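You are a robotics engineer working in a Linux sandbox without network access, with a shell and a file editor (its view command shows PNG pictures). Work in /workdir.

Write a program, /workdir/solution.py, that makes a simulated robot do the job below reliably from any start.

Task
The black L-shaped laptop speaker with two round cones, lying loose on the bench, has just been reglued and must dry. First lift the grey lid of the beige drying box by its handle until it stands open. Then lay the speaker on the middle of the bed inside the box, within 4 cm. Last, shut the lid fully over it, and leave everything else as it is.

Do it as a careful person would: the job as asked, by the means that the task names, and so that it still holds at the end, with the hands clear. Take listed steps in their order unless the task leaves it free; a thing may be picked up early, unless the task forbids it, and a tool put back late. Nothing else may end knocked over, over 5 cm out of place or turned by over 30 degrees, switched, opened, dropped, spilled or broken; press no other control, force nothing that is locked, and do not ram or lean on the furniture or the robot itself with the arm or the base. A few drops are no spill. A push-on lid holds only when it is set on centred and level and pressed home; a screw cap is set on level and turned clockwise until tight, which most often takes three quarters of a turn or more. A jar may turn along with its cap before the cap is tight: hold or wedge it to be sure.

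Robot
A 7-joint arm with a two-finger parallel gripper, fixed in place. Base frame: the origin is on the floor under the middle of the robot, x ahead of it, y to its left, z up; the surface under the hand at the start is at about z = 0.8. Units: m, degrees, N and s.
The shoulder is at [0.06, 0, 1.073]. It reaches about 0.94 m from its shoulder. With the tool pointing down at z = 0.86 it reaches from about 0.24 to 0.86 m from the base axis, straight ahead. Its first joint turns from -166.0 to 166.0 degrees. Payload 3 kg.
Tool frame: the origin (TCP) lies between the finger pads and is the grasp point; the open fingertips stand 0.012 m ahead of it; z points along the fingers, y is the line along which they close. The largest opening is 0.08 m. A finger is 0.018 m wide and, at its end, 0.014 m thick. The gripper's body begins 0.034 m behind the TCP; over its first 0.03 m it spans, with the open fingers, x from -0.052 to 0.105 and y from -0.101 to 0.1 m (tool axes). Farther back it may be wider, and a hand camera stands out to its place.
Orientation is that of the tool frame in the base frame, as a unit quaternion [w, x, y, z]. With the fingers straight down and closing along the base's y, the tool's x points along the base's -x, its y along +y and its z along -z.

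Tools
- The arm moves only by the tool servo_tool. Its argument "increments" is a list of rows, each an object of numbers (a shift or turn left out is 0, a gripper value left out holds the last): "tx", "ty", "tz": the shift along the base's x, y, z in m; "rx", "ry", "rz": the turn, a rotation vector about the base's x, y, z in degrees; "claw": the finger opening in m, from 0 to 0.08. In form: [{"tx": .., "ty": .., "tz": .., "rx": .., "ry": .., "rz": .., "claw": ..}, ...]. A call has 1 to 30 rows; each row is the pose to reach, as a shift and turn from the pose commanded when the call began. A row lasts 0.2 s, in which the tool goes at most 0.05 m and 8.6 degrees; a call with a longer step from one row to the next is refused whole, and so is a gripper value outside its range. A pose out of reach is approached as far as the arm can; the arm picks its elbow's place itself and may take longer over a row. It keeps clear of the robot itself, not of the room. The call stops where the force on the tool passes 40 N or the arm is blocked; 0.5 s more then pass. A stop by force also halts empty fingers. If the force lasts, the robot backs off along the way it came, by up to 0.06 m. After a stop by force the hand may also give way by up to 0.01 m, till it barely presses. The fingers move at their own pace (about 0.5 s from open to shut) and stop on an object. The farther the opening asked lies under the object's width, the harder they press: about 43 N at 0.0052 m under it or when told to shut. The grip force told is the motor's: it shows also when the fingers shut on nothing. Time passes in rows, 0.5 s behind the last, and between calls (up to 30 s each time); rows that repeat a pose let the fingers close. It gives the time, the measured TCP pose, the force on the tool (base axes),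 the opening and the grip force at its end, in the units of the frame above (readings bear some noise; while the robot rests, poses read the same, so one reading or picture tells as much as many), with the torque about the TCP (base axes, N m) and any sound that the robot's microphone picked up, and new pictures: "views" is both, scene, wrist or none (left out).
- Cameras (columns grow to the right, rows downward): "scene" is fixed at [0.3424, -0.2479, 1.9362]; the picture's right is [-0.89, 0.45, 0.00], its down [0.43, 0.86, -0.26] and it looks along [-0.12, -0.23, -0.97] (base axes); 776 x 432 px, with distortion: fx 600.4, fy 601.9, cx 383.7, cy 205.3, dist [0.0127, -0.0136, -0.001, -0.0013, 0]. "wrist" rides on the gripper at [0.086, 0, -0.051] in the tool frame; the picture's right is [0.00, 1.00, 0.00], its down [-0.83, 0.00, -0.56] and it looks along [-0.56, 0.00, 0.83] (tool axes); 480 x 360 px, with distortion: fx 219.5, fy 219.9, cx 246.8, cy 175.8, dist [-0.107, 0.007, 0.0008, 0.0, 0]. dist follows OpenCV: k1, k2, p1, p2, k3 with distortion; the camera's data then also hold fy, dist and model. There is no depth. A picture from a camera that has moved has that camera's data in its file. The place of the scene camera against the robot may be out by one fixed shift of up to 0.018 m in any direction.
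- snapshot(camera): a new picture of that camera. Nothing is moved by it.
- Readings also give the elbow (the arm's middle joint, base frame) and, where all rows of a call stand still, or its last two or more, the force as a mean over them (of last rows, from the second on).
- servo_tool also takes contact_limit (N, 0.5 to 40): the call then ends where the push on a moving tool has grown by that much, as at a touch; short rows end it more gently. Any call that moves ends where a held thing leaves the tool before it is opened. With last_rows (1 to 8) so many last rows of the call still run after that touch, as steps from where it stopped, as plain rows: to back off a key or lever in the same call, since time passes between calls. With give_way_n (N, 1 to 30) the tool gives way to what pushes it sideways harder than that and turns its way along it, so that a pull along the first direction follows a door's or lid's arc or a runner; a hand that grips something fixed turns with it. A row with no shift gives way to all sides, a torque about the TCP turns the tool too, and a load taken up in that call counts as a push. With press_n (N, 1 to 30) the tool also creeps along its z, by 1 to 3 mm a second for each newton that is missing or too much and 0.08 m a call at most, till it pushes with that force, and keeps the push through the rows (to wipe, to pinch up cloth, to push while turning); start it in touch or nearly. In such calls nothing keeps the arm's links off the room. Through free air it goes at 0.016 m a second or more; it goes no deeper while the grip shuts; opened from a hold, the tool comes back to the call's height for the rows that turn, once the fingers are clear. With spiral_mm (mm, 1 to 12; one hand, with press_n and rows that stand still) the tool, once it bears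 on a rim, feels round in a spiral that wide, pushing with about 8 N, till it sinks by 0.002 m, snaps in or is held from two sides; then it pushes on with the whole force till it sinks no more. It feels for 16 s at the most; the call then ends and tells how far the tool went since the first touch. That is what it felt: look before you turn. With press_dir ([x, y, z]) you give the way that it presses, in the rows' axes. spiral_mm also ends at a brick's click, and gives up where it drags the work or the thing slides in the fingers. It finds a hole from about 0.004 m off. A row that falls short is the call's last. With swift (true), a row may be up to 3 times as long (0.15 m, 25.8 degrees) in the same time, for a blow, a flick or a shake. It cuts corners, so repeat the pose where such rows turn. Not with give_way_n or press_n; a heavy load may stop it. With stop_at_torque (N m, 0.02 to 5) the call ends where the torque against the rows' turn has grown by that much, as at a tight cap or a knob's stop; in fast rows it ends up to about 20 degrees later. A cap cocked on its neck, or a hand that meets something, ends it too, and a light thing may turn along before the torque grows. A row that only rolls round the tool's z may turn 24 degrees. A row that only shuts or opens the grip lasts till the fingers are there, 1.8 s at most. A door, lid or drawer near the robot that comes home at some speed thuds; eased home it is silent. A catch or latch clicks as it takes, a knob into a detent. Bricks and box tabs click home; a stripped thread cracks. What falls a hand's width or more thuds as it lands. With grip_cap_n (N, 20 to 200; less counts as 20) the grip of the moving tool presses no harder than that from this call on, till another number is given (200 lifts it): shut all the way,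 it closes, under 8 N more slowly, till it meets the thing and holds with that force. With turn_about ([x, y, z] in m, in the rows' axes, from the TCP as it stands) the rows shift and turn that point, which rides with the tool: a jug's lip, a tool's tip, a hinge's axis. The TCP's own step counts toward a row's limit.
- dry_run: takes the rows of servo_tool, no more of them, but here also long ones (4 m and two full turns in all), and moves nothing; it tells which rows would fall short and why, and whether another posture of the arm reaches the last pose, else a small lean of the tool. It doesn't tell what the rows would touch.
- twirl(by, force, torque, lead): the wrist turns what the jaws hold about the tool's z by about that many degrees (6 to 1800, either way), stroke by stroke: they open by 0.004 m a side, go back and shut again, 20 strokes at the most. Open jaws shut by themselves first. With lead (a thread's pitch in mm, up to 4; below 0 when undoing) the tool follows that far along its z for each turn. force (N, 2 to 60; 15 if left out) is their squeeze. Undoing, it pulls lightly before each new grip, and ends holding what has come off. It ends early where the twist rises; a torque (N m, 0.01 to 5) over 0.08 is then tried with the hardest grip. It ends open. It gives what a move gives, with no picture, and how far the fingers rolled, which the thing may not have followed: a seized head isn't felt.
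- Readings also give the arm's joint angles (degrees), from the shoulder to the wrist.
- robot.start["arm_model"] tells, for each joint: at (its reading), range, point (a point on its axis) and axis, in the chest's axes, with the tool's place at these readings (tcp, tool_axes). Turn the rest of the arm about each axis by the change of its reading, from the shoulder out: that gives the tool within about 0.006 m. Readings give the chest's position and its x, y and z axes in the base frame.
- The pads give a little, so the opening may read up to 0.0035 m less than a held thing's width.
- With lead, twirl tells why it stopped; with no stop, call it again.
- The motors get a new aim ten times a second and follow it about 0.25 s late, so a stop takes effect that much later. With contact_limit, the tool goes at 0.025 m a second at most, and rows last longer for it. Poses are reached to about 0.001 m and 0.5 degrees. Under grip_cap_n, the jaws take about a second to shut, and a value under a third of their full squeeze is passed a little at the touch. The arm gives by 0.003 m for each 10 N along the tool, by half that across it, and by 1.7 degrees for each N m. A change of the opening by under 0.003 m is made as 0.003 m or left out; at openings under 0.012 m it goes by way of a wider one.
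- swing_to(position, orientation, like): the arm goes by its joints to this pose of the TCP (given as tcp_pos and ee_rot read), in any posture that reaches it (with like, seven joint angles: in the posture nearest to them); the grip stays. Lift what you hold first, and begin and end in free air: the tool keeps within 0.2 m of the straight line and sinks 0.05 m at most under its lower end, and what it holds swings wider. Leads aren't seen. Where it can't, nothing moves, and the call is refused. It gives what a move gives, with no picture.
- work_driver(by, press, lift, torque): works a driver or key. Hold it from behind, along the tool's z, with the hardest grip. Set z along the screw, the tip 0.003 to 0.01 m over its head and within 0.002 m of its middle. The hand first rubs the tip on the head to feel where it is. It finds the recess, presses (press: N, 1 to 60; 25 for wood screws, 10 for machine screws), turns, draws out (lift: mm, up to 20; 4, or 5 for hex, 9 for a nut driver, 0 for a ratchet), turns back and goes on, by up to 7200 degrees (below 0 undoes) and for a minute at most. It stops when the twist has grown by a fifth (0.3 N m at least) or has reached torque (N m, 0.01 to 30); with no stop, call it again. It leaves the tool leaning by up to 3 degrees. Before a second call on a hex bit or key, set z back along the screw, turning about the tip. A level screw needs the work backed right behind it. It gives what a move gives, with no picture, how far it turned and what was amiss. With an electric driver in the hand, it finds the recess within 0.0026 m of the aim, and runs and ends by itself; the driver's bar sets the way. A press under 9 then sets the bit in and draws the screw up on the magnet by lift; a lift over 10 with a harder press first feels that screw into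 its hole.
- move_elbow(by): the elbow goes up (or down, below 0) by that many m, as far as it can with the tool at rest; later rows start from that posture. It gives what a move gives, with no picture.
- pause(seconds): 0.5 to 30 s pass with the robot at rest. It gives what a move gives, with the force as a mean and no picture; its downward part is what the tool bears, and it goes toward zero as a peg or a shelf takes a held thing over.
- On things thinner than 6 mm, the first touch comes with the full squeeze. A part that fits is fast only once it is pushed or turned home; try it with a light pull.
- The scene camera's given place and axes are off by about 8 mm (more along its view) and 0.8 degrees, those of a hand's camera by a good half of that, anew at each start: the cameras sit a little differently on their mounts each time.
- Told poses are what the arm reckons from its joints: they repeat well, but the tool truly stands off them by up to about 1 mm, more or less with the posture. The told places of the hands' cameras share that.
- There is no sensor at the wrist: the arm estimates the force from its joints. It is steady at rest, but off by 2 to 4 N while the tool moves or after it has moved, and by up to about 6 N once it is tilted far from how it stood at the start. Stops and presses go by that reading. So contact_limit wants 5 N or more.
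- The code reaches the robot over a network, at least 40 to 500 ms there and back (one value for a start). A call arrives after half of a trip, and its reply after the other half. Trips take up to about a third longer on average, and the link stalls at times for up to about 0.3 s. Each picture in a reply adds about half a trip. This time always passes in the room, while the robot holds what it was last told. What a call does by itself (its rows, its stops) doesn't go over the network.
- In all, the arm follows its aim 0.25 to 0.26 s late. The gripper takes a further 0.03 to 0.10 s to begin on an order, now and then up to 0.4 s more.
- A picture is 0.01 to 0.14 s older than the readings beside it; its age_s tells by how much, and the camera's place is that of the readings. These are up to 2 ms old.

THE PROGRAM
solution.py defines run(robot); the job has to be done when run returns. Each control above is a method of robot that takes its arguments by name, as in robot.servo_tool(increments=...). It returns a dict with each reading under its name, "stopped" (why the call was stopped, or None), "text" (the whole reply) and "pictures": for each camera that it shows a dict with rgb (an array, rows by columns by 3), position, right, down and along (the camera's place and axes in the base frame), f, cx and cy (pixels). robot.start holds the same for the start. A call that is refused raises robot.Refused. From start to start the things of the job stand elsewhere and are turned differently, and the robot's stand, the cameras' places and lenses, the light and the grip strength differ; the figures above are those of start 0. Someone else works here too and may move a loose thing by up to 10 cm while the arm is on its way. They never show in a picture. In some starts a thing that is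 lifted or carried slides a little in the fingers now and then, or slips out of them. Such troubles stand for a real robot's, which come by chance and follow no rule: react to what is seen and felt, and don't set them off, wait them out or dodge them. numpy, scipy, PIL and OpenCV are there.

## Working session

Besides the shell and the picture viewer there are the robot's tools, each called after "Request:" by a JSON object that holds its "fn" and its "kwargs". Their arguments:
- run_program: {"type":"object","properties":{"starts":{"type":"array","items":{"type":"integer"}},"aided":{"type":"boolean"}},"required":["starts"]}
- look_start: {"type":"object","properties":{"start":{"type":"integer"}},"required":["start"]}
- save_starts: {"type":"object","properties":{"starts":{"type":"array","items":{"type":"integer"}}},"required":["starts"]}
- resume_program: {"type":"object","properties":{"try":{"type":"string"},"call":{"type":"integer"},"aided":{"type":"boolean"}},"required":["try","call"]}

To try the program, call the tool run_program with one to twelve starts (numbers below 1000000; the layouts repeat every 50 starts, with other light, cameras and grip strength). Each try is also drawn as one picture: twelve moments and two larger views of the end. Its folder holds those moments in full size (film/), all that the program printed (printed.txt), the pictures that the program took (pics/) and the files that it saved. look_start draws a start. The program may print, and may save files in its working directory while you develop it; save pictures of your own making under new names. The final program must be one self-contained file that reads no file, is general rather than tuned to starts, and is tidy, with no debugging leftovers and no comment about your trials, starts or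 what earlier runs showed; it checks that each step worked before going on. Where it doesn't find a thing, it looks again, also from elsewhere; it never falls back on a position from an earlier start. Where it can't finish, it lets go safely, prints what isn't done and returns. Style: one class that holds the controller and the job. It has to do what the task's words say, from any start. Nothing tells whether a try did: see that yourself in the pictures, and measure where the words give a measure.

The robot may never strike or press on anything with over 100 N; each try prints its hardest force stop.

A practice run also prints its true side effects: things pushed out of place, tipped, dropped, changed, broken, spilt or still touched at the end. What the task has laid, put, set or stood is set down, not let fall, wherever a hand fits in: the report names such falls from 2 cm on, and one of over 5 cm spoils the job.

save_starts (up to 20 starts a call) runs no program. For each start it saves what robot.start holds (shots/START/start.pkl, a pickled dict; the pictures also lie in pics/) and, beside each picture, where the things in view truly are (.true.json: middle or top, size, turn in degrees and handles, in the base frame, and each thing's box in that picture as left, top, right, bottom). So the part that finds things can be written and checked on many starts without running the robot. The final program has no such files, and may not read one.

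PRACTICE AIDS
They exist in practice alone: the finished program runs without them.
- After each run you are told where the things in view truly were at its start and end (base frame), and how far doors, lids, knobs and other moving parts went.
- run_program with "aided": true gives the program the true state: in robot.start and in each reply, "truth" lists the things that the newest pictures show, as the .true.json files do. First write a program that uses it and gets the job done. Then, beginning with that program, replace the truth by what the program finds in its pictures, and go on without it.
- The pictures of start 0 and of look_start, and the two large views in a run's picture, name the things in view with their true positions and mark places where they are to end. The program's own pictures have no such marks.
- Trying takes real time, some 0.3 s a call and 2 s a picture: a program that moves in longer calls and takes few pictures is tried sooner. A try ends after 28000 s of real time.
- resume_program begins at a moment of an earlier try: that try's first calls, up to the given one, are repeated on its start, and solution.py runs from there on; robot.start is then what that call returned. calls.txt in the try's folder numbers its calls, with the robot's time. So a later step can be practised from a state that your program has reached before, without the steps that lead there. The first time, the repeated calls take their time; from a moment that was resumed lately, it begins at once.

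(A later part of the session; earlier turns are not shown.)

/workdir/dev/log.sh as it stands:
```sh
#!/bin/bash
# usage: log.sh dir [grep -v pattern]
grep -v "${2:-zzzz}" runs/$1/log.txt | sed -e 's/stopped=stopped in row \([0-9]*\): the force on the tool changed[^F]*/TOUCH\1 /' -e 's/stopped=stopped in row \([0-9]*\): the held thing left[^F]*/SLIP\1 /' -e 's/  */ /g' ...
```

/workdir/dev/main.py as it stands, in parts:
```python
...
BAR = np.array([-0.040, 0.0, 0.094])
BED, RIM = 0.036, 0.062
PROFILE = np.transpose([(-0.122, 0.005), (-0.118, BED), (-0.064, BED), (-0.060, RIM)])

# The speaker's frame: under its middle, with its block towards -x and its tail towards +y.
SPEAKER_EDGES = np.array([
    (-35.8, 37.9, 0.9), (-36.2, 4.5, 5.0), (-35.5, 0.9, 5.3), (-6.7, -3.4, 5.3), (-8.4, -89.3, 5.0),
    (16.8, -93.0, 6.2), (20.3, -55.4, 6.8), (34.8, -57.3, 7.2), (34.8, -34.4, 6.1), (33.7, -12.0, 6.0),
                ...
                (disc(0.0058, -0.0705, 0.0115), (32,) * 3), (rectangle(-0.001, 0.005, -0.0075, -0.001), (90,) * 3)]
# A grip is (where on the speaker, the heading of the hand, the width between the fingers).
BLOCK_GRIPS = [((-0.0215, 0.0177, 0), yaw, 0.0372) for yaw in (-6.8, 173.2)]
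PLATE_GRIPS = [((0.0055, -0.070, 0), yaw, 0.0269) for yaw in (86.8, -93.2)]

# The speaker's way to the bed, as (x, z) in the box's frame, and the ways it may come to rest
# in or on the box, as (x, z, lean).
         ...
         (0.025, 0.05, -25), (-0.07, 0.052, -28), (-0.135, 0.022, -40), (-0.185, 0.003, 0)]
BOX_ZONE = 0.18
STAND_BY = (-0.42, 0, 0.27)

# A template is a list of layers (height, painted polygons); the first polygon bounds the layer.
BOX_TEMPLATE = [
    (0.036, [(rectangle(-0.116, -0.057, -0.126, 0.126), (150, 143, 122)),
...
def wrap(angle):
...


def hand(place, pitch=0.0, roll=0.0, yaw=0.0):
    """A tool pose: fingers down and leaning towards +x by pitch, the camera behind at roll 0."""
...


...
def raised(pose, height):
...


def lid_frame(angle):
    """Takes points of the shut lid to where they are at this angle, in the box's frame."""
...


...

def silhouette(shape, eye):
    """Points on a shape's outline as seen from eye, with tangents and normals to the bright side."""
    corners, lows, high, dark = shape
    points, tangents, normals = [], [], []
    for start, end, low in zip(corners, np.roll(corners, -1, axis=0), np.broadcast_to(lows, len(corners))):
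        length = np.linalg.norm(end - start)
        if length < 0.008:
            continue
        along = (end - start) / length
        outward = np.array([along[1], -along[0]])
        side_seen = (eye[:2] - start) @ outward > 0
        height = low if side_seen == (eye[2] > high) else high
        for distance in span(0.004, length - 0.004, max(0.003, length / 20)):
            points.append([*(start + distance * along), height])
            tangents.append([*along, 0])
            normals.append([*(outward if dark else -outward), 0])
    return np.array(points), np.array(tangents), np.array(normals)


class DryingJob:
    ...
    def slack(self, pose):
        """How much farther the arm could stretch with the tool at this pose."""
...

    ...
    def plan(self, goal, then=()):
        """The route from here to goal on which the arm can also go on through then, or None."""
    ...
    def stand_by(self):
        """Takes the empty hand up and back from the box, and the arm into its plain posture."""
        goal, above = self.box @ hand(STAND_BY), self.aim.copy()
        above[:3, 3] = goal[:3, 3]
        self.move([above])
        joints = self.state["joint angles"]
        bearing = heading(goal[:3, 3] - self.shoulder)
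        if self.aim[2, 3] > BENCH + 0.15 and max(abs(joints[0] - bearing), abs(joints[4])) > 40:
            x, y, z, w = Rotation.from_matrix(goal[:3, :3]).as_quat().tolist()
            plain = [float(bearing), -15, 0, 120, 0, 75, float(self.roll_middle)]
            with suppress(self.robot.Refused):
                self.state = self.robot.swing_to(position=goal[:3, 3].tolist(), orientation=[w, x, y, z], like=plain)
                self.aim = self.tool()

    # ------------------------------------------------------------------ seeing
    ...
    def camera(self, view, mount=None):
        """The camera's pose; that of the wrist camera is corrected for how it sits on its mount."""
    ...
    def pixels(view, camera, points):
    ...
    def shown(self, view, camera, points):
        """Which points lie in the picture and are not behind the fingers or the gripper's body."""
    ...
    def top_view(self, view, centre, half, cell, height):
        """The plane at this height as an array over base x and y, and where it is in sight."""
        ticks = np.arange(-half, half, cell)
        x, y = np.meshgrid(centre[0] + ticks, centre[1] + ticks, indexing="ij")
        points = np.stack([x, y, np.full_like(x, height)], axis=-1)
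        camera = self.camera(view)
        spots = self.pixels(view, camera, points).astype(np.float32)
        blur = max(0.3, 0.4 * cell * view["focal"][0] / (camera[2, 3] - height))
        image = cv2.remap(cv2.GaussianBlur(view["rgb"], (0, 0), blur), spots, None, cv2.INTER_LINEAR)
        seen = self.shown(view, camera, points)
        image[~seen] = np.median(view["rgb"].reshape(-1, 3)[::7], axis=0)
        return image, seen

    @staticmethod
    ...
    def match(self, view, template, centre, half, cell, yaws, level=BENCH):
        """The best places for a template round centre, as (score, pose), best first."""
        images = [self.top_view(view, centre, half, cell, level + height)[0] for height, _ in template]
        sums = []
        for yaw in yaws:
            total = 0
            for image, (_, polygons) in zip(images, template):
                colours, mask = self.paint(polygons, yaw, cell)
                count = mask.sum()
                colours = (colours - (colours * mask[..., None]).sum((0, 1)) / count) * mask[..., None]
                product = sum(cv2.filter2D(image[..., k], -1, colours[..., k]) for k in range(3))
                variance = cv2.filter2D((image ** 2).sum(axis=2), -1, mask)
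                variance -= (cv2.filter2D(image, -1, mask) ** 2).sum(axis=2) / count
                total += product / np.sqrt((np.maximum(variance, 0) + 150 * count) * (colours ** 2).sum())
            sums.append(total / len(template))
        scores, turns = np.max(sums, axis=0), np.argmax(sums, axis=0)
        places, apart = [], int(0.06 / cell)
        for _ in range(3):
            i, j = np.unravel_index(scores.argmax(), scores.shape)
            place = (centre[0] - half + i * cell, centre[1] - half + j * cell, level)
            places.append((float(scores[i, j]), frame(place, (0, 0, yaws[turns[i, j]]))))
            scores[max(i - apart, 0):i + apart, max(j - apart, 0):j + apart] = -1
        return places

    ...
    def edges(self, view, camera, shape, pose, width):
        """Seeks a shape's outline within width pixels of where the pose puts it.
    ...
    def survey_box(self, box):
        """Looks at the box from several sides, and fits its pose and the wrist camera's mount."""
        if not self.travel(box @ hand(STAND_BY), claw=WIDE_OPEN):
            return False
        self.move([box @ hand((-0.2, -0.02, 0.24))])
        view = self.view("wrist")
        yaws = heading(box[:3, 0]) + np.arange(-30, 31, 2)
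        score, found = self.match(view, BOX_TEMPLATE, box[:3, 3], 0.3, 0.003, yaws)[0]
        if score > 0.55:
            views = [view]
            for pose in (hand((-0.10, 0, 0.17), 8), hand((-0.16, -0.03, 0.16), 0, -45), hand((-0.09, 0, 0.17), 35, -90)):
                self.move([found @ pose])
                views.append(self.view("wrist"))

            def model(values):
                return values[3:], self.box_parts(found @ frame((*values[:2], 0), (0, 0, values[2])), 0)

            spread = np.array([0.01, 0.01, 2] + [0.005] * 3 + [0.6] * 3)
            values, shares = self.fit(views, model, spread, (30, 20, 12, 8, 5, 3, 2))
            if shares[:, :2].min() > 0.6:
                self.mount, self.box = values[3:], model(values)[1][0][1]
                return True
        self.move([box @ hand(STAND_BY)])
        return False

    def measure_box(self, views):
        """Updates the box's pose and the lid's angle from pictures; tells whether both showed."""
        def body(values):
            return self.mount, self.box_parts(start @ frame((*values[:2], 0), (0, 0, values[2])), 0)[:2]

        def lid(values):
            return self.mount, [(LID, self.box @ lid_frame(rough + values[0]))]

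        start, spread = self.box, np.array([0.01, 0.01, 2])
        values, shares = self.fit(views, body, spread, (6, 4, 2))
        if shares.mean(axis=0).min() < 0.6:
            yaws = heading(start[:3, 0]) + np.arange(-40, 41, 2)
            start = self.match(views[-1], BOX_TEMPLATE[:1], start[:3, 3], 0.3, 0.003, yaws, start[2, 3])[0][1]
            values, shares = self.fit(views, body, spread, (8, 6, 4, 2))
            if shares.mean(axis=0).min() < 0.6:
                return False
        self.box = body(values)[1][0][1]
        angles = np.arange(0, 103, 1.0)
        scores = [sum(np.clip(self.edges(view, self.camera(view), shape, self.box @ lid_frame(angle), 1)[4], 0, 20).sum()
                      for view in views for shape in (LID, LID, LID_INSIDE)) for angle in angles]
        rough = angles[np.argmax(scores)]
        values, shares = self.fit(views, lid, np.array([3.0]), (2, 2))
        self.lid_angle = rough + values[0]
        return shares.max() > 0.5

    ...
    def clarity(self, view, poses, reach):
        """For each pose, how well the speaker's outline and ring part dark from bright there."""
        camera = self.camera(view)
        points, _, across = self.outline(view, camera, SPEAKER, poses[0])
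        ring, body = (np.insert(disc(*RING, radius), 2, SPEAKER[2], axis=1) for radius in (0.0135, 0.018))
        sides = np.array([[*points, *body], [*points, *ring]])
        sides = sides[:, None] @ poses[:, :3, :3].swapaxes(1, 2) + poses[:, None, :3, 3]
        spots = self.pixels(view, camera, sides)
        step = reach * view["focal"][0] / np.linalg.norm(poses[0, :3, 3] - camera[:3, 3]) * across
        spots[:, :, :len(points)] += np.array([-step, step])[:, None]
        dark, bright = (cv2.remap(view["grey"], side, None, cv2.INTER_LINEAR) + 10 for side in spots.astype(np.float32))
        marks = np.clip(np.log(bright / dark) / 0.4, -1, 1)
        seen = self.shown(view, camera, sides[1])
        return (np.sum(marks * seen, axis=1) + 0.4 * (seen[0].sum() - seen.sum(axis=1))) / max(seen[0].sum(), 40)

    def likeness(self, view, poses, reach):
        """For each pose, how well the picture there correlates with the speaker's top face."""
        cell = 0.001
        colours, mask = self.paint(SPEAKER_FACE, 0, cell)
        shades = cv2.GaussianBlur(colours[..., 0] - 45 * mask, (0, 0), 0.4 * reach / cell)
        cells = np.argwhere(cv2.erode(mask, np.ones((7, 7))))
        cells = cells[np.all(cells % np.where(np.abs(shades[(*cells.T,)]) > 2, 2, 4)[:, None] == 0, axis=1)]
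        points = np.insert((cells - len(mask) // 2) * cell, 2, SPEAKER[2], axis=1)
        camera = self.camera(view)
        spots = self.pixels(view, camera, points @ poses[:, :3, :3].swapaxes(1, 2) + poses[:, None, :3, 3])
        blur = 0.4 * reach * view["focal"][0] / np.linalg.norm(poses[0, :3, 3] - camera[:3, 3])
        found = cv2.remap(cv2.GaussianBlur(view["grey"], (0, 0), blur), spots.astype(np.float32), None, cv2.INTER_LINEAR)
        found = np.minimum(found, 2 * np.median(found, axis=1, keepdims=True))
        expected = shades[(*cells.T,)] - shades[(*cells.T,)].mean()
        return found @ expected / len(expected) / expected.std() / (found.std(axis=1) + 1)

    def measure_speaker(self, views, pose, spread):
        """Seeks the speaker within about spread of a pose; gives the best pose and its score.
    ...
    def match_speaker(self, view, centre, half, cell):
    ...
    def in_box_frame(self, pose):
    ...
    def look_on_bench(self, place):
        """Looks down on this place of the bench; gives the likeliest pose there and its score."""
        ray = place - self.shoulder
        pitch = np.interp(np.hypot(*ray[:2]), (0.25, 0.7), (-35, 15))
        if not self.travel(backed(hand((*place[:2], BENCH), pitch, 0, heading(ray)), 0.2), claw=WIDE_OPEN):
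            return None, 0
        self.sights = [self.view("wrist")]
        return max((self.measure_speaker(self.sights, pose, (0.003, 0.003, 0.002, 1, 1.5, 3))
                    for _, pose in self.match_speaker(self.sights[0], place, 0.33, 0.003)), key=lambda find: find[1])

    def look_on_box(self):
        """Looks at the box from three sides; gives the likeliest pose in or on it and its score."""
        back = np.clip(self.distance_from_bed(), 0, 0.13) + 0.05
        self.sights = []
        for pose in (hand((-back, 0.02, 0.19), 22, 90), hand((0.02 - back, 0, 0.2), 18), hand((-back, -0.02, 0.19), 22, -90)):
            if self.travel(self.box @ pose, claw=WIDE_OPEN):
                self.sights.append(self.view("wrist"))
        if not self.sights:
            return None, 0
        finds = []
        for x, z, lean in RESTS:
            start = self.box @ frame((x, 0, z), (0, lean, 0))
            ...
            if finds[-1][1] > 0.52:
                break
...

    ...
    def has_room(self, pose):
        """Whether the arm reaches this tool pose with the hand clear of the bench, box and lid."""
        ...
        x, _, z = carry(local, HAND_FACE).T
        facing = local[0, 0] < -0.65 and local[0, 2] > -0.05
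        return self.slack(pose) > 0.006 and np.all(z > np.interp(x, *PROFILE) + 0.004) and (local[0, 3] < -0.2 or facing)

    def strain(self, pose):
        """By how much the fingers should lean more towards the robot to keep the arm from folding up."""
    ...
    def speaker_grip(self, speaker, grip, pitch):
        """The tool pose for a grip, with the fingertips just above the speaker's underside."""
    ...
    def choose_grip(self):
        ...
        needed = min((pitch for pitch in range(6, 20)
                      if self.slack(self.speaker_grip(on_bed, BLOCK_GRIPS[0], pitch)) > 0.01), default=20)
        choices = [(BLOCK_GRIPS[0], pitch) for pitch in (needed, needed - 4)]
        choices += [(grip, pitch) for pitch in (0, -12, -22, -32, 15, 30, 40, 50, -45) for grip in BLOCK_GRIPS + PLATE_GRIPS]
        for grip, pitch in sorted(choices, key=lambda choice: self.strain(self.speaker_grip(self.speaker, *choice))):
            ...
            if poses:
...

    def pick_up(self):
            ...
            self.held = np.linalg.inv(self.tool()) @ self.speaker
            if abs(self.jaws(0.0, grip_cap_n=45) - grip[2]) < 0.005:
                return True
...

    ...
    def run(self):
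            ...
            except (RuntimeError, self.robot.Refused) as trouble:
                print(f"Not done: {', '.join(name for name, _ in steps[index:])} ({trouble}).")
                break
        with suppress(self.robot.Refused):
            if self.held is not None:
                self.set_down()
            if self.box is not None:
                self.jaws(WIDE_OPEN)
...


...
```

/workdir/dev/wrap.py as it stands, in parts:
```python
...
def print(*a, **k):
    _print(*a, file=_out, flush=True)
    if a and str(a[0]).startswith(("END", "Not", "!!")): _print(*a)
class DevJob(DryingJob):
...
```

```bash
cd /workdir && grep "^R\|LOOK\|stopped\|short" runs/016_start72/log.txt | sed 's/np.float64//' | awk '/^R/{printf "%s ", $0; n++; if(n%4==0) print ""; next}{print}' | cut -c1-220
```

```text
LOOK 0.16 0 True [3.6, -15.8, 1.3, 151.2, 0.4, 79.8, -0.3]
R 0.16 0 0 (-6.8, -32, 0) 15 R 0.16 0 30 (-93.2, -32, (0.3)) 18 R 0.16 0 60 (-93.2, -32, 0) 19 R 0.16 0 90 (-93.2, -32, 0) 20 
R 0.16 0 120 (-93.2, -32, 0) 21 R 0.16 0 150 (173.2, -32, 0) 22 R 0.16 0 180 (173.2, -32, 0) 23 R 0.16 0 210 (173.2, -32, 0) 24 
R 0.16 0 240 (173.2, -32, (1.6)) 27 R 0.16 0 270 None 71 R 0.16 0 300 None 115 R 0.16 0 330 (-6.8, -32, 0) 116 
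LOOK 0.19 20 True [13.4, -10.7, 11.2, 145.9, 1.7, 79.9, -1.7]
R 0.19 20 0 (-6.8, -32, 0) 121 R 0.19 20 30 (-6.8, -32, 0) 122 R 0.19 20 60 (-93.2, -32, 0) 123 R 0.19 20 90 (-93.2, -22, 0) 124 
R 0.19 20 120 (-93.2, -32, 0) 125 R 0.19 20 150 (173.2, -32, 0) 126 R 0.19 20 180 (173.2, -32, 0) 127 R 0.19 20 210 (173.2, -32, 0) 128 
R 0.19 20 240 (173.2, -32, (1.8)) 131 R 0.19 20 270 None 175 R 0.19 20 300 (-6.8, -32, (13.1)) 182 R 0.19 20 330 (-6.8, -32, 0) 183 
LOOK 0.22 -30 True [-11.6, -5.9, -13.5, 140.5, -0.9, 80.3, 1.0]
R 0.22 -30 0 (-6.8, -32, 0) 188 R 0.22 -30 30 (-6.8, -32, 0) 189 R 0.22 -30 60 (-93.2, -22, 0) 190 R 0.22 -30 90 (-93.2, -22, 0) 191 
R 0.22 -30 120 (-93.2, -22, 0) 192 R 0.22 -30 150 (173.2, -32, 0) 193 R 0.22 -30 180 (173.2, -32, 0) 194 R 0.22 -30 210 (173.2, -32, 0) 195 
R 0.22 -30 240 (86.8, -32, 0) 196 R 0.22 -30 270 (86.8, -32, 0) 197 R 0.22 -30 300 (86.8, -32, 0) 198 R 0.22 -30 330 (-6.8, -32, 0) 199 
LOOK 0.22 50 True [28.0, -6.3, 26.7, 140.4, 2.1, 80.2, -2.1]
R 0.22 50 0 (-6.8, -32, 0) 204 R 0.22 50 30 (-6.8, -32, 0) 205 R 0.22 50 60 (-93.2, -22, 0) 206 R 0.22 50 90 (-93.2, -22, 0) 207 
R 0.22 50 120 (-93.2, -22, 0) 208 R 0.22 50 150 (173.2, -32, 0) 209 R 0.22 50 180 (173.2, -32, 0) 210 R 0.22 50 210 (173.2, -32, 0) 211 
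R 0.22 50 240 (173.2, -32, (2.0)) 214 R 0.22 50 270 (173.2, -32, (14.9)) 223 R 0.22 50 300 (-6.8, -32, (12.7)) 230 R 0.22 50 330 (-6.8, -32, 0) 231 
LOOK 0.5 0 True [4.0, 4.9, 0.9, 122.3, -0.2, 60.3, 0.1]
R 0.5 0 0 (-6.8, 6, 0) 236 R 0.5 0 30 (-6.8, 6, 0) 237 R 0.5 0 60 (-6.8, 6, 0) 238 R 0.5 0 90 (-6.8, 6, 0) 239 
R 0.5 0 120 (-6.8, 6, 0) 240 R 0.5 0 150 (-6.8, 6, 0) 241 R 0.5 0 180 (-6.8, 6, 0) 242 R 0.5 0 210 (-6.8, 6, 0) 243 
R 0.5 0 240 (-6.8, 6, 0) 244 R 0.5 0 270 (-6.8, 6, 0) 245 R 0.5 0 300 (-6.8, 6, 0) 246 R 0.5 0 330 (-6.8, 6, 0) 247 
LOOK 0.47 20 True [13.8, 3.7, 11.2, 123.7, -0.8, 63.0, 0.5]
R 0.47 20 0 (-6.8, 2, 0) 252 R 0.47 20 30 (-6.8, 0, 0) 253 R 0.47 20 60 (-6.8, 2, 0) 254 R 0.47 20 90 (-6.8, 6, 0) 255 
R 0.47 20 120 (-6.8, 6, 0) 256 R 0.47 20 150 (-6.8, 6, 0) 257 R 0.47 20 180 (-6.8, 6, 0) 258 R 0.47 20 210 (-6.8, 6, 0) 259 
R 0.47 20 240 (-6.8, 6, 0) 260 R 0.47 20 270 (-6.8, 6, 0) 261 R 0.47 20 300 (-6.8, 6, 0) 262 R 0.47 20 330 (-6.8, 6, 0) 263 
```

```bash
cd /workdir && python - <<'E'
p='/workdir/dev/main.py'; s=open(p).read()
def rep(a,b,n=1):
    global s
    assert s.count(a)==n,(a,s.count(a)); s=s.replace(a,b)
rep('''BLOCK_GRIPS = [((-0.0215, 0.0177, 0), yaw, 0.0372) for yaw in (-6.8, 173.2)]
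PLATE_GRIPS = [((0.0055, -0.070, 0), yaw, 0.0269) for yaw in (86.8, -93.2)]
''','''# The first one, across the block, is the one for laying it in the box.
GRIPS = [((x, y, 0), yaw + turn, width) for x, y, yaw, width in (
    (-0.0215, 0.0177, -6.8, 0.0372), (0.0055, -0.070, 86.8, 0.0269), (0.0137, -0.033, 89.5, 0.042)) for turn in (0, 180)]
''')
rep('BLOCK_GRIPS[0]','GRIPS[0]',2)
rep('BLOCK_GRIPS + PLATE_GRIPS','GRIPS')
open(p,'w').write(s)
E
cat dev/main.py dev/wrap.py > solution.py; cat >> solution.py <<'E'
_cg = DevJob.choose_grip
def cg(s):
    if getattr(s, "forced", 0) >= 2: return _cg(s)
    s.forced = getattr(s, "forced", 0) + 1
    for grip, pitch in sorted([(g, p) for p in (0, -12, -22, -32) for g in GRIPS[4:]], key=lambda c: s.strain(s.speaker_grip(s.speaker, *c))):
        pose = s.speaker_grip(s.speaker, grip, pitch); poses = s.has_room(pose) and s.plan(raised(pose, 0.06), [pose])
        if poses: print("FORCED", grip, pitch); return grip, pitch, poses
DevJob.choose_grip = cg
E
```

```text
(no output)
```

Request:
{"fn": "run_program", "kwargs": {"starts": [76,77,78], "aided": true}}

```text
start 76: the program ran to its end; ended at 192 s after 114 calls; force stops 0; side effects: none; picture: runs/017_start76/film.png
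truly, at the start (base frame, m): glue drying box lid middle [0.878, 0.22, 0.866], turned to -0.0 degrees (shut 0.0, open 100.0); left-channel speaker middle [0.294, 0.163, 0.805], turned 34.0 degrees; glue drying box bed top [0.88, 0.22, 0.836], turned -90.0 degrees; screw tray middle [0.55, -0.055, 0.804], turned -90.0 degrees; battery link middle [0.574, -0.089, 0.804], turned -82.0 degrees; star driver middle [0.775, 0.005, 0.872], turned -90.0 degrees; five point driver middle [0.775, -0.031, 0.872], turned -90.0 degrees; cross driver middle [0.776, -0.067, 0.872], turned -90.0 degrees; right-hand fan wheel middle [0.37, -0.07, 0.804], turned to -0.0 degrees (shut 0.0, open 360.0); right-hand laptop fan middle [0.37, -0.071, 0.804], turned -90.0 degrees; flat driver middle [0.776, -0.104, 0.872], turned -90.0 degrees; driver block middle [0.775, -0.05, 0.821], turned -90.0 degrees; bottom cover middle [0.601, 0.25, 0.802], turned -88.0 degrees; port board middle [0.682, -0.192, 0.817], turned -90.0 degrees
truly, at the end (base frame, m): glue drying box lid middle [0.878, 0.22, 0.866], turned to -0.0 degrees (shut 0.0, open 100.0); glue drying box bed top [0.88, 0.22, 0.836], turned -90.0 degrees; bottom cover middle [0.601, 0.25, 0.802], turned -88.0 degrees; fault note middle [0.61, 0.37, 0.802], turned -82.0 degrees; screw tray middle [0.55, -0.055, 0.804], turned -90.0 degrees; right-hand laptop fan middle [0.37, -0.071, 0.804], turned -90.0 degrees; right-hand fan wheel middle [0.37, -0.07, 0.804], turned to -0.0 degrees (shut 0.0, open 360.0); index card middle [0.54, 0.515, 0.801], turned 0.0 degrees; rubber stamp middle [0.645, 0.485, 0.833], turned -90.0 degrees; star driver middle [0.775, 0.005, 0.872], turned -90.0 degrees; glue drying box power key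 middle [0.795, 0.323, 0.836], slid to -0.0 (shut 0.0, open 0.002); battery link middle [0.574, -0.089, 0.804], turned -82.0 degrees; five point driver middle [0.775, -0.031, 0.872], turned -90.0 degrees
truly, parts that move: glue drying box lid turns from 0 (shut) to 100 (open) degrees: -0 at the start, -0 to 98.2 on the way, -0 at the end; right-hand fan wheel turns from 0 (shut) to 360 (open) degrees: -0 at the start, -0 to -0 on the way, -0 at the end; glue drying box power key slides from 0 (shut) to 2 (open) mm: -0 at the start, -0 to -0 on the way, -0 at the end; desk lamp switch slides from 0 (shut) to 2 (open) mm: -0 at the start, -0 to -0 on the way, -0 at the end
END t 192.2 calls 114

start 77: the program ran to its end; ended at 202 s after 125 calls; force stops 0; side effects: none; picture: runs/017_start77/film.png
truly, at the start (base frame, m): glue drying box lid middle [0.705, -0.536, 0.866], turned to -0.0 degrees (shut 0.0, open 100.0); left-channel speaker middle [0.355, -0.096, 0.805], turned 74.0 degrees; screw tray middle [0.279, -0.499, 0.804], turned -135.0 degrees; bottom cover middle [0.532, -0.319, 0.802], turned -133.0 degrees; right-hand fan wheel middle [0.141, -0.382, 0.804], turned to -0.0 degrees (shut 0.0, open 360.0); right-hand laptop fan middle [0.141, -0.382, 0.804], turned -135.0 degrees; battery link middle [0.272, -0.54, 0.804], turned -127.0 degrees; star driver middle [0.481, -0.615, 0.872], turned -135.0 degrees; five point driver middle [0.456, -0.64, 0.872], turned -135.0 degrees; cross driver middle [0.431, -0.667, 0.872], turned -135.0 degrees; flat driver middle [0.405, -0.693, 0.872], turned -135.0 degrees; fault note middle [0.622, -0.24, 0.802], turned -127.0 degrees; driver block middle [0.442, -0.654, 0.821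], turned -135.0 degrees
truly, at the end (base frame, m): glue drying box lid middle [0.706, -0.536, 0.866], turned to -0.0 degrees (shut 0.0, open 100.0); bottom cover middle [0.532, -0.319, 0.802], turned -133.0 degrees; fault note middle [0.622, -0.24, 0.802], turned -127.0 degrees; screw tray middle [0.279, -0.499, 0.804], turned -135.0 degrees; right-hand laptop fan middle [0.141, -0.382, 0.804], turned -135.0 degrees; right-hand fan wheel middle [0.141, -0.382, 0.804], turned to -0.0 degrees (shut 0.0, open 360.0); index card middle [0.675, -0.088, 0.801], turned -45.0 degrees; rubber stamp middle [0.728, -0.184, 0.833], turned -135.0 degrees; star driver middle [0.481, -0.615, 0.872], turned -135.0 degrees; glue drying box power key middle [0.72, -0.404, 0.836], slid to -0.0 (shut 0.0, open 0.002); battery link middle [0.272, -0.54, 0.804], turned -127.0 degrees; five point driver middle [0.456, -0.64, 0.872], turned -135.0 degrees
truly, parts that move: glue drying box lid turns from 0 (shut) to 100 (open) degrees: -0 at the start, -0 to 98.8 on the way, -0 at the end; right-hand fan wheel turns from 0 (shut) to 360 (open) degrees: -0 at the start, -0 to -0 on the way, -0 at the end; glue drying box power key slides from 0 (shut) to 2 (open) mm: -0 at the start, -0 to -0 on the way, -0 at the end; desk lamp switch slides from 0 (shut) to 2 (open) mm: -0 at the start, -0 to -0 on the way, -0 at the end
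END t 201.6 calls 125

start 78: the program ran to its end; ended at 195 s after 117 calls; force stops 0; side effects: none; picture: runs/017_start78/film.png
truly, at the start (base frame, m): glue drying box lid middle [0.878, -0.08, 0.866], turned to -0.0 degrees (shut 0.0, open 100.0); left-channel speaker middle [0.267, -0.215, 0.805], turned -164.0 degrees; glue drying box bed top [0.88, -0.08, 0.836], turned -90.0 degrees; right-hand laptop fan middle [0.37, -0.371, 0.804], turned -90.0 degrees; right-hand fan wheel middle [0.37, -0.37, 0.804], turned to -0.0 degrees (shut 0.0, open 360.0); screw tray middle [0.55, -0.355, 0.804], turned -90.0 degrees; bottom cover middle [0.601, -0.05, 0.802], turned -88.0 degrees; battery link middle [0.574, -0.389, 0.804], turned -82.0 degrees
truly, at the end (base frame, m): glue drying box lid middle [0.878, -0.08, 0.866], turned to -0.0 degrees (shut 0.0, open 100.0); glue drying box bed top [0.88, -0.08, 0.836], turned -90.0 degrees; bottom cover middle [0.601, -0.05, 0.802], turned -88.0 degrees; fault note middle [0.61, 0.07, 0.802], turned -82.0 degrees; screw tray middle [0.55, -0.355, 0.804], turned -90.0 degrees; right-hand laptop fan middle [0.37, -0.371, 0.804], turned -90.0 degrees; right-hand fan wheel middle [0.37, -0.37, 0.804], turned to -0.0 degrees (shut 0.0, open 360.0); index card middle [0.54, 0.215, 0.801], turned 0.0 degrees; rubber stamp middle [0.645, 0.185, 0.833], turned -90.0 degrees; star driver middle [0.775, -0.295, 0.872], turned -90.0 degrees; glue drying box power key middle [0.795, 0.023, 0.836], slid to -0.0 (shut 0.0, open 0.002); battery link middle [0.574, -0.389, 0.804], turned -82.0 degrees; five point driver middle [0.775, -0.331, 0.872], turned -90.0 degrees
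truly, parts that move: glue drying box lid turns from 0 (shut) to 100 (open) degrees: -0 at the start, -0 to 99 on the way, -0 at the end; right-hand fan wheel turns from 0 (shut) to 360 (open) degrees: -0 at the start, -0 to -0 on the way, -0 at the end; glue drying box power key slides from 0 (shut) to 2 (open) mm: -0 at the start, -0 to -0 on the way, -0 at the end; desk lamp switch slides from 0 (shut) to 2 (open) mm: -0 at the start, -0 to -0 on the way, -0 at the end
END t 195.3 calls 117
```

```bash
cd /workdir && for s in 76 77 78; do echo "== $s"; dev/log.sh 017_start$s "lid True\|look_on_box\|<genexpr>\|still_there\|stand_by" | sed 's/ q=.*//' | cut -c1-150 ; done
```

```text
== 76
#10 survey True coarse err [ 4.9 -10. 0. ] [0. 0. 0.] fine err [-0.3 0.6 0. ] [0. 0. 0.] mount [ 0.0038 -0.0047 -0.0009 -0.3476 0.2663 0.2504]
#39 t=72.7 FOUND at [-0.586 -0.057 0. ] [ -0. 0. 124.] err [0.8 0. 0.7] [0. 0.3 0.1] 0
FORCED ((0.0137, -0.033, 0), 269.5, 0.042) -12
#47 still_held 0.97 at [-0.586 -0.056 0.023] chg [ 0.1 -0.4 -1.5] [-0.3 -0.1 0.1] err [ 0.8 -0.7 -1.4] [-0.3 -0.2 0.1] 0
#47 PARK from 0.586
#49 set_down (0.803,) open 0.0423
#56 t=102.3 FOUND at [-0.281 0.002 0. ] [ 0. -1. 1.] err [-0.4 0.1 -1.7] [ 0.1 -0.6 0.1] 0
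FORCED ((0.0137, -0.033, 0), 89.5, 0.042) 0
#64 t=115.2 FOUND at [-0.328 -0.059 0.001] [-0. -0. -2.] err [-0.3 0.3 -0.9] [-0.1 -0.4 -0. ] 0
#65 grip -6.8 pitch 12
#72 still_held 0.81 at [-0.327 -0.058 0.025] chg [ 1.3 1.2 -0.3] [ 0.3 -0.4 0.6] err [ 0.9 0. -1.1] [ 0.1 -0.8 1.5] 0
#75 still_held 0.84 at [-0.189 0. 0.024] chg [ 1.1 0.4 -1.3] [ 0.4 3. -0.3] err [ 1.7 0.5 -2. ] [0.2 2.9 0.7] 4
#78 still_held 0.60 at [-0.002 0. 0.076] chg [-1.9 -0.1 -0.2] [-0.2 -1. 0.1] err [ 0.2 0.8 -1.5] [-0.4 -1. 1.2] 1
#80 set_down (0.8360000000000001,) open 0.0375
#92 ONBOX 0.56 at [ 0.001 -0.001 0.035] [-0. -1. 1.] err [ 0.2 -0.4 -0.4] [-0.2 -1.1 0.3] 0 true [ 0.001 -0. 0.036]
#92 t=153.4 FOUND at [ 0.001 -0.001 0.035] [-0. -1. 1.] err [ 0.2 -0.4 -0.4] [-0.2 -1.1 0.3] 0
END t 192.2 calls 114
== 77
#10 survey True coarse err [17.9 29.2 0. ] [0. 0. 3.] fine err [0.6 0.8 0. ] [0. 0. 0.2] mount [-0.0013 0.0048 -0.0104 -0.0355 -0.5036 0.1974]
#39 t=68.2 FOUND at [-0.562 0.064 -0. ] [ -0. -1. -151.] err [ 0.3 -0.1 0.2] [ 0.5 -0.3 0.6] 0
FORCED ((0.0137, -0.033, 0), 269.5, 0.042) -32
#47 still_held 0.93 at [-0.562 0.064 0.025] chg [-0.4 0.1 -0.9] [-0.5 0.1 0.1] err [ 0.5 -0.8 -1. ] [-0.2 -0.4 0.7] 0
#47 PARK from 0.562
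#51 set_down (0.803,) open 0.042
#58 t=98.5 FOUND at [-0.279 0. 0. ] [ 0. -1. 29.] err [ 0.4 -0.7 -1.5] [-0.1 -0.7 0.5] 0
FORCED ((0.0137, -0.033, 0), 89.5, 0.042) 0
#66 still_held 0.56 at [-0.28 0.001 0.025] chg [0. 1.2 0.3] [ 2.6 -0.3 -0.2] err [0.4 0.4 0.5] [ 2.6 -0.6 1.2] 0
#66 PARK from 0.280
#68 set_down (0.803,) open 0.042
#75 t=124.9 FOUND at [-0.28 -0.001 -0. ] [-0. -0. -1.] err [ 0.5 -0.9 -1.9] [-0.2 -0.2 0.3] 0
#76 grip -6.8 pitch 8
#83 still_held 0.81 at [-0.281 -0.001 0.025] chg [-0.4 0.2 -0.7] [-0.1 1.2 -0.2] err [-0.3 -0.8 -0.9] [-0.1 0.9 0.5] 0
#86 still_held 0.80 at [-0.189 -0.001 0.025] chg [ 0.6 -0.2 0. ] [ 0. -0.1 -0.4] err [ 0.1 -1.1 -0.5] [-0. -0.4 0.4] 1
#89 still_held 0.58 at [0. 0. 0.076] chg [ 0.1 0.2 -0.5] [ 0.1 1.1 -0. ] err [ 0.2 -1.6 -1. ] [0.2 0.7 0. ] 1
#91 set_down (0.8360000000000001,) open 0.0372
#103 ONBOX 0.50 at [0. 0. 0.036] [ 1. -2. 3.] err [ 0.2 -1.4 0. ] [ 1. -1.7 1.1] 0 true [0. 0.002 0.036]
#103 t=158.7 FOUND at [0. 0. 0.036] [ 1. -2. 3.] err [ 0.2 -1.4 0. ] [ 1. -1.7 1.1] 0
END t 201.6 calls 125
== 78
#10 survey True coarse err [-0.2 0.1 0. ] [0. 0. 0.] fine err [ 1. -0.1 0. ] [ 0. 0. -0.] mount [-0.0015 0.0028 0.0098 -0.2454 0.2577 0.2715]
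#39 t=73.7 FOUND at [-0.613 -0.136 0. ] [ 0. -0. -74.] err [1.1 0.5 0.6] [0.2 0. 0. ] 0
FORCED ((0.0137, -0.033, 0), 89.5, 0.042) -32
 #44 servo_tool t=83.0 TOUCH12 F=[-0.4, -0.1, 3.1] p=[0.2454, -0.2374, 0.8247]
 #44 move short: err [ 4.3 -0.6 -6.8] [ 0.2 -0. 0.3]
#50 t=92.2 FOUND at [-0.602 -0.19 0. ] [ 0. -0. -72.] err [-0.3 -0.3 0.5] [0.2 0.1 0.9] 0
FORCED ((0.0137, -0.033, 0), 89.5, 0.042) -32
#58 still_held 0.77 at [-0.603 -0.19 0.025] chg [-0.5 -0.5 -0.4] [-1.7 0. 0.3] err [ 0. -1.1 -1.4] [-1.4 -0.1 1.4] 0
#58 PARK from 0.603
#60 set_down (0.803,) open 0.042
#67 t=121.5 FOUND at [-0.28 0. 0.001] [ 0. 0. -1.] err [ 0.9 -0.5 -0.9] [0. 0.1 0. ] 0
#68 grip -6.8 pitch 6
#75 still_held 0.76 at [-0.281 0.002 0.026] chg [-0.7 1.9 0.5] [0.4 0.2 0.5] err [ 0.1 1.3 -0.2] [0.2 0. 0.4] 0
#78 still_held 0.80 at [-0.19 0. 0.025] chg [ 0.2 0.5 -0.1] [0.2 0.1 0.2] err [ 1. 1.4 -0.2] [0.1 0.2 1. ] 0
#81 still_held 0.67 at [-0. 0. 0.075] chg [-0.2 0.4 -0.4] [-0.2 0.7 -0. ] err [ 0.5 1.8 -1.3] [-0.1 0.5 1. ] 0
#83 set_down (0.8360000000000001,) open 0.0374
#95 ONBOX 0.60 at [ 0.001 -0.003 0.036] [ 0. -2. 2.] err [ 0.7 -1.4 0.2] [ 0.4 -2.1 0.5] 0 true [ 0. -0.002 0.036]
#95 t=157.1 FOUND at [ 0.001 -0.003 0.036] [ 0. -2. 2.] err [ 0.7 -1.4 0.2] [ 0.4 -2.1 0.5] 0
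END t 195.3 calls 117
```

```bash
cd /workdir && python - <<'E'
p='/workdir/dev/main.py'; s=open(p).read()
def rep(a,b,n=1):
    global s
    assert s.count(a)==n,(a,s.count(a)); s=s.replace(a,b)
rep('''# A grip is (where on the speaker, the heading of the hand, the width between the fingers).
# The first one, across the block, is the one for laying it in the box.
GRIPS = [((x, y, 0), yaw + turn, width) for x, y, yaw, width in (
    (-0.0215, 0.0177, -6.8, 0.0372), (0.0055, -0.070, 86.8, 0.0269), (0.0137, -0.033, 89.5, 0.042)) for turn in (0, 180)]
''','''
# A grip is (where on the speaker, the heading of the hand, the width between the fingers): across
# the block, the far cone or the ring, each either way round. Only the first also fits into the box.
GRIPS = [((-0.0215, 0.0177, 0), -6.8, 0.0372), ((-0.0215, 0.0177, 0), 173.2, 0.0372),
         ((0.0055, -0.0700, 0), 86.8, 0.0269), ((0.0055, -0.0700, 0), -93.2, 0.0269),
         ((0.0137, -0.0330, 0), 89.5, 0.0420), ((0.0137, -0.0330, 0), -90.5, 0.0420)]
''')
rep('''BED, RIM = 0.036, 0.062
PROFILE = np.transpose([(-0.122, 0.005), (-0.118, BED), (-0.064, BED), (-0.060, RIM)])
''','''BED, RIM = 0.036, 0.062
# The height over x that the hand has to clear, and how far the box's surroundings reach towards -x.
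PROFILE = np.transpose([(-0.122, 0.005), (-0.118, BED), (-0.064, BED), (-0.060, RIM)])
BOX_ZONE = 0.18
STAND_BY = (-0.42, 0, 0.27)
''')
rep('''BOX_ZONE = 0.18
STAND_BY = (-0.42, 0, 0.27)

# A template''','''
# A template''')
rep('''# The speaker's frame: under its middle, with its block towards -x and its tail towards +y.
''','''# The speaker's frame: under its middle, with its block towards -x and its tail towards +y.
# Its outline is a list of corners (x, y, height of the side's lower edge from there on).
''')
rep('grip[2]) < 0.005:','grip[2]) < 0.003:')
rep('''        dark, bright = (cv2.remap(view["grey"], side, None, cv2.INTER_LINEAR) + 10 for side in spots.astype(np.float32))
''','''        dark, bright = (sample(view["grey"], side) + 10 for side in spots)
''')
rep('''        found = cv2.remap(cv2.GaussianBlur(view["grey"], (0, 0), blur), spots.astype(np.float32), None, cv2.INTER_LINEAR)
''','''        found = sample(cv2.GaussianBlur(view["grey"], (0, 0), blur), spots)
''')
rep('''        spots = self.pixels(view, camera, points).astype(np.float32)
        blur = max(0.3, 0.4 * cell * view["focal"][0] / (camera[2, 3] - height))
        image = cv2.remap(cv2.GaussianBlur(view["rgb"], (0, 0), blur), spots, None, cv2.INTER_LINEAR)
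        seen = self.shown(view, camera, points)
        image[~seen] = np.median(view["rgb"].reshape(-1, 3)[::7], axis=0)
        return image, seen
''','''        blur = max(0.3, 0.4 * cell * view["focal"][0] / (camera[2, 3] - height))
        image = sample(cv2.GaussianBlur(view["rgb"], (0, 0), blur), self.pixels(view, camera, points))
        image[~self.shown(view, camera, points)] = np.median(view["rgb"].reshape(-1, 3)[::7], axis=0)
        return image
''')
rep('"""The plane at this height as an array over base x and y, and where it is in sight."""','"""The plane at this height as an array over base x and y, plain where it is out of sight."""')
rep('level + height)[0] for height, _ in template]','level + height) for height, _ in template]')
rep('''def silhouette(shape, eye):''','''def sample(image, spots):
    return cv2.remap(image, spots.astype(np.float32), None, cv2.INTER_LINEAR)


def silhouette(shape, eye):''')
rep('''            for pose in (hand((-0.10, 0, 0.17), 8), hand((-0.16, -0.03, 0.16), 0, -45), hand((-0.09, 0, 0.17), 35, -90)):
''','''            for pose in (hand((-0.10, 0, 0.17), 8), hand((-0.16, -0.03, 0.16), 0, -45),
                         hand((-0.09, 0, 0.17), 35, -90)):
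''')
rep('''        scores = [sum(np.clip(self.edges(view, self.camera(view), shape, self.box @ lid_frame(angle), 1)[4], 0, 20).sum()
                      for view in views for shape in (LID, LID, LID_INSIDE)) for angle in angles]
        rough = angles[np.argmax(scores)]
''','''        rough = max(range(103), key=support)
''')
rep('''        angles = np.arange(0, 103, 1.0)
''','')
rep('''        start, spread = self.box, np.array([0.01, 0.01, 2])
''','''        def support(angle):
            pose = self.box @ lid_frame(angle)
            return sum(weight * np.clip(self.edges(view, self.camera(view), shape, pose, 1)[4], 0, 20).sum()
                       for view in views for shape, weight in ((LID, 2), (LID_INSIDE, 1)))

        start, spread = self.box, np.array([0.01, 0.01, 2])
''')
rep('''        return max((self.measure_speaker(self.sights, pose, (0.003, 0.003, 0.002, 1, 1.5, 3))
                    for _, pose in self.match_speaker(self.sights[0], place, 0.33, 0.003)), key=lambda find: find[1])
''','''        finds = [self.measure_speaker(self.sights, pose, (0.003, 0.003, 0.002, 1, 1.5, 3))
                 for _, pose in self.match_speaker(self.sights[0], place, 0.33, 0.003)]
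        return max(finds, key=lambda find: find[1])
''')
rep('''        for pose in (hand((-back, 0.02, 0.19), 22, 90), hand((0.02 - back, 0, 0.2), 18), hand((-back, -0.02, 0.19), 22, -90)):
''','''        for pose in (hand((-back, 0.02, 0.19), 22, 90), hand((0.02 - back, 0, 0.2), 18),
                     hand((-back, -0.02, 0.19), 22, -90)):
''')
rep('''        facing = local[0, 0] < -0.65 and local[0, 2] > -0.05
        return self.slack(pose) > 0.006 and np.all(z > np.interp(x, *PROFILE) + 0.004) and (local[0, 3] < -0.2 or facing)
''','''        clear_below = np.all(z > np.interp(x, *PROFILE) + 0.004)
        clear_of_lid = local[0, 3] < -0.2 or (local[0, 0] < -0.65 and local[0, 2] > -0.05)
        return self.slack(pose) > 0.006 and clear_below and clear_of_lid
''')
rep('''        choices += [(grip, pitch) for pitch in (0, -12, -22, -32, 15, 30, 40, 50, -45) for grip in GRIPS]
        for grip, pitch in sorted(choices, key=lambda choice: self.strain(self.speaker_grip(self.speaker, *choice))):
''','''        choices += [(grip, pitch) for pitch in (0, -12, -22, -32, 15, 30, 40, 50, -45) for grip in GRIPS]
        choices.sort(key=lambda choice: self.strain(self.speaker_grip(self.speaker, *choice)))
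        for grip, pitch in choices:
''')
rep('''                self.state = self.robot.swing_to(position=goal[:3, 3].tolist(), orientation=[w, x, y, z], like=plain)
''','''                self.state = self.robot.swing_to(
                    position=goal[:3, 3].tolist(), orientation=[w, x, y, z], like=plain)
''')
rep('''                print(f"Not done: {', '.join(name for name, _ in steps[index:])} ({trouble}).")
                break
''','''                print(f"Not done: {', '.join(name for name, _ in steps[index:])} ({trouble}).")
                break
        else:
            offset = np.hypot(*self.in_box_frame(self.speaker)[:2, 3])
            print(f"Done: the speaker lies {offset:.3f} m from the middle of the bed, and the lid is shut.")
''')
open(p,'w').write(s)
p='/workdir/dev/wrap.py'; s=open(p).read()
rep('("END", "Not", "!!")','("END", "Not", "!!", "Done")')
open(p,'w').write(s)
E
awk 'length>118{print FILENAME": "FNR": "length}' dev/main.py; python -m pyflakes dev/main.py 2>&1 | head; grep -n "top_view" dev/main.py; cat dev/main.py dev/wrap.py > solution.py; wc -l dev/main.py
```

```text
python3.13: No module named pyflakes
317:    def top_view(self, view, centre, half, cell, height):
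342:        images = [self.top_view(view, centre, half, cell, level + height) for height, _ in template]
898 dev/main.py
```

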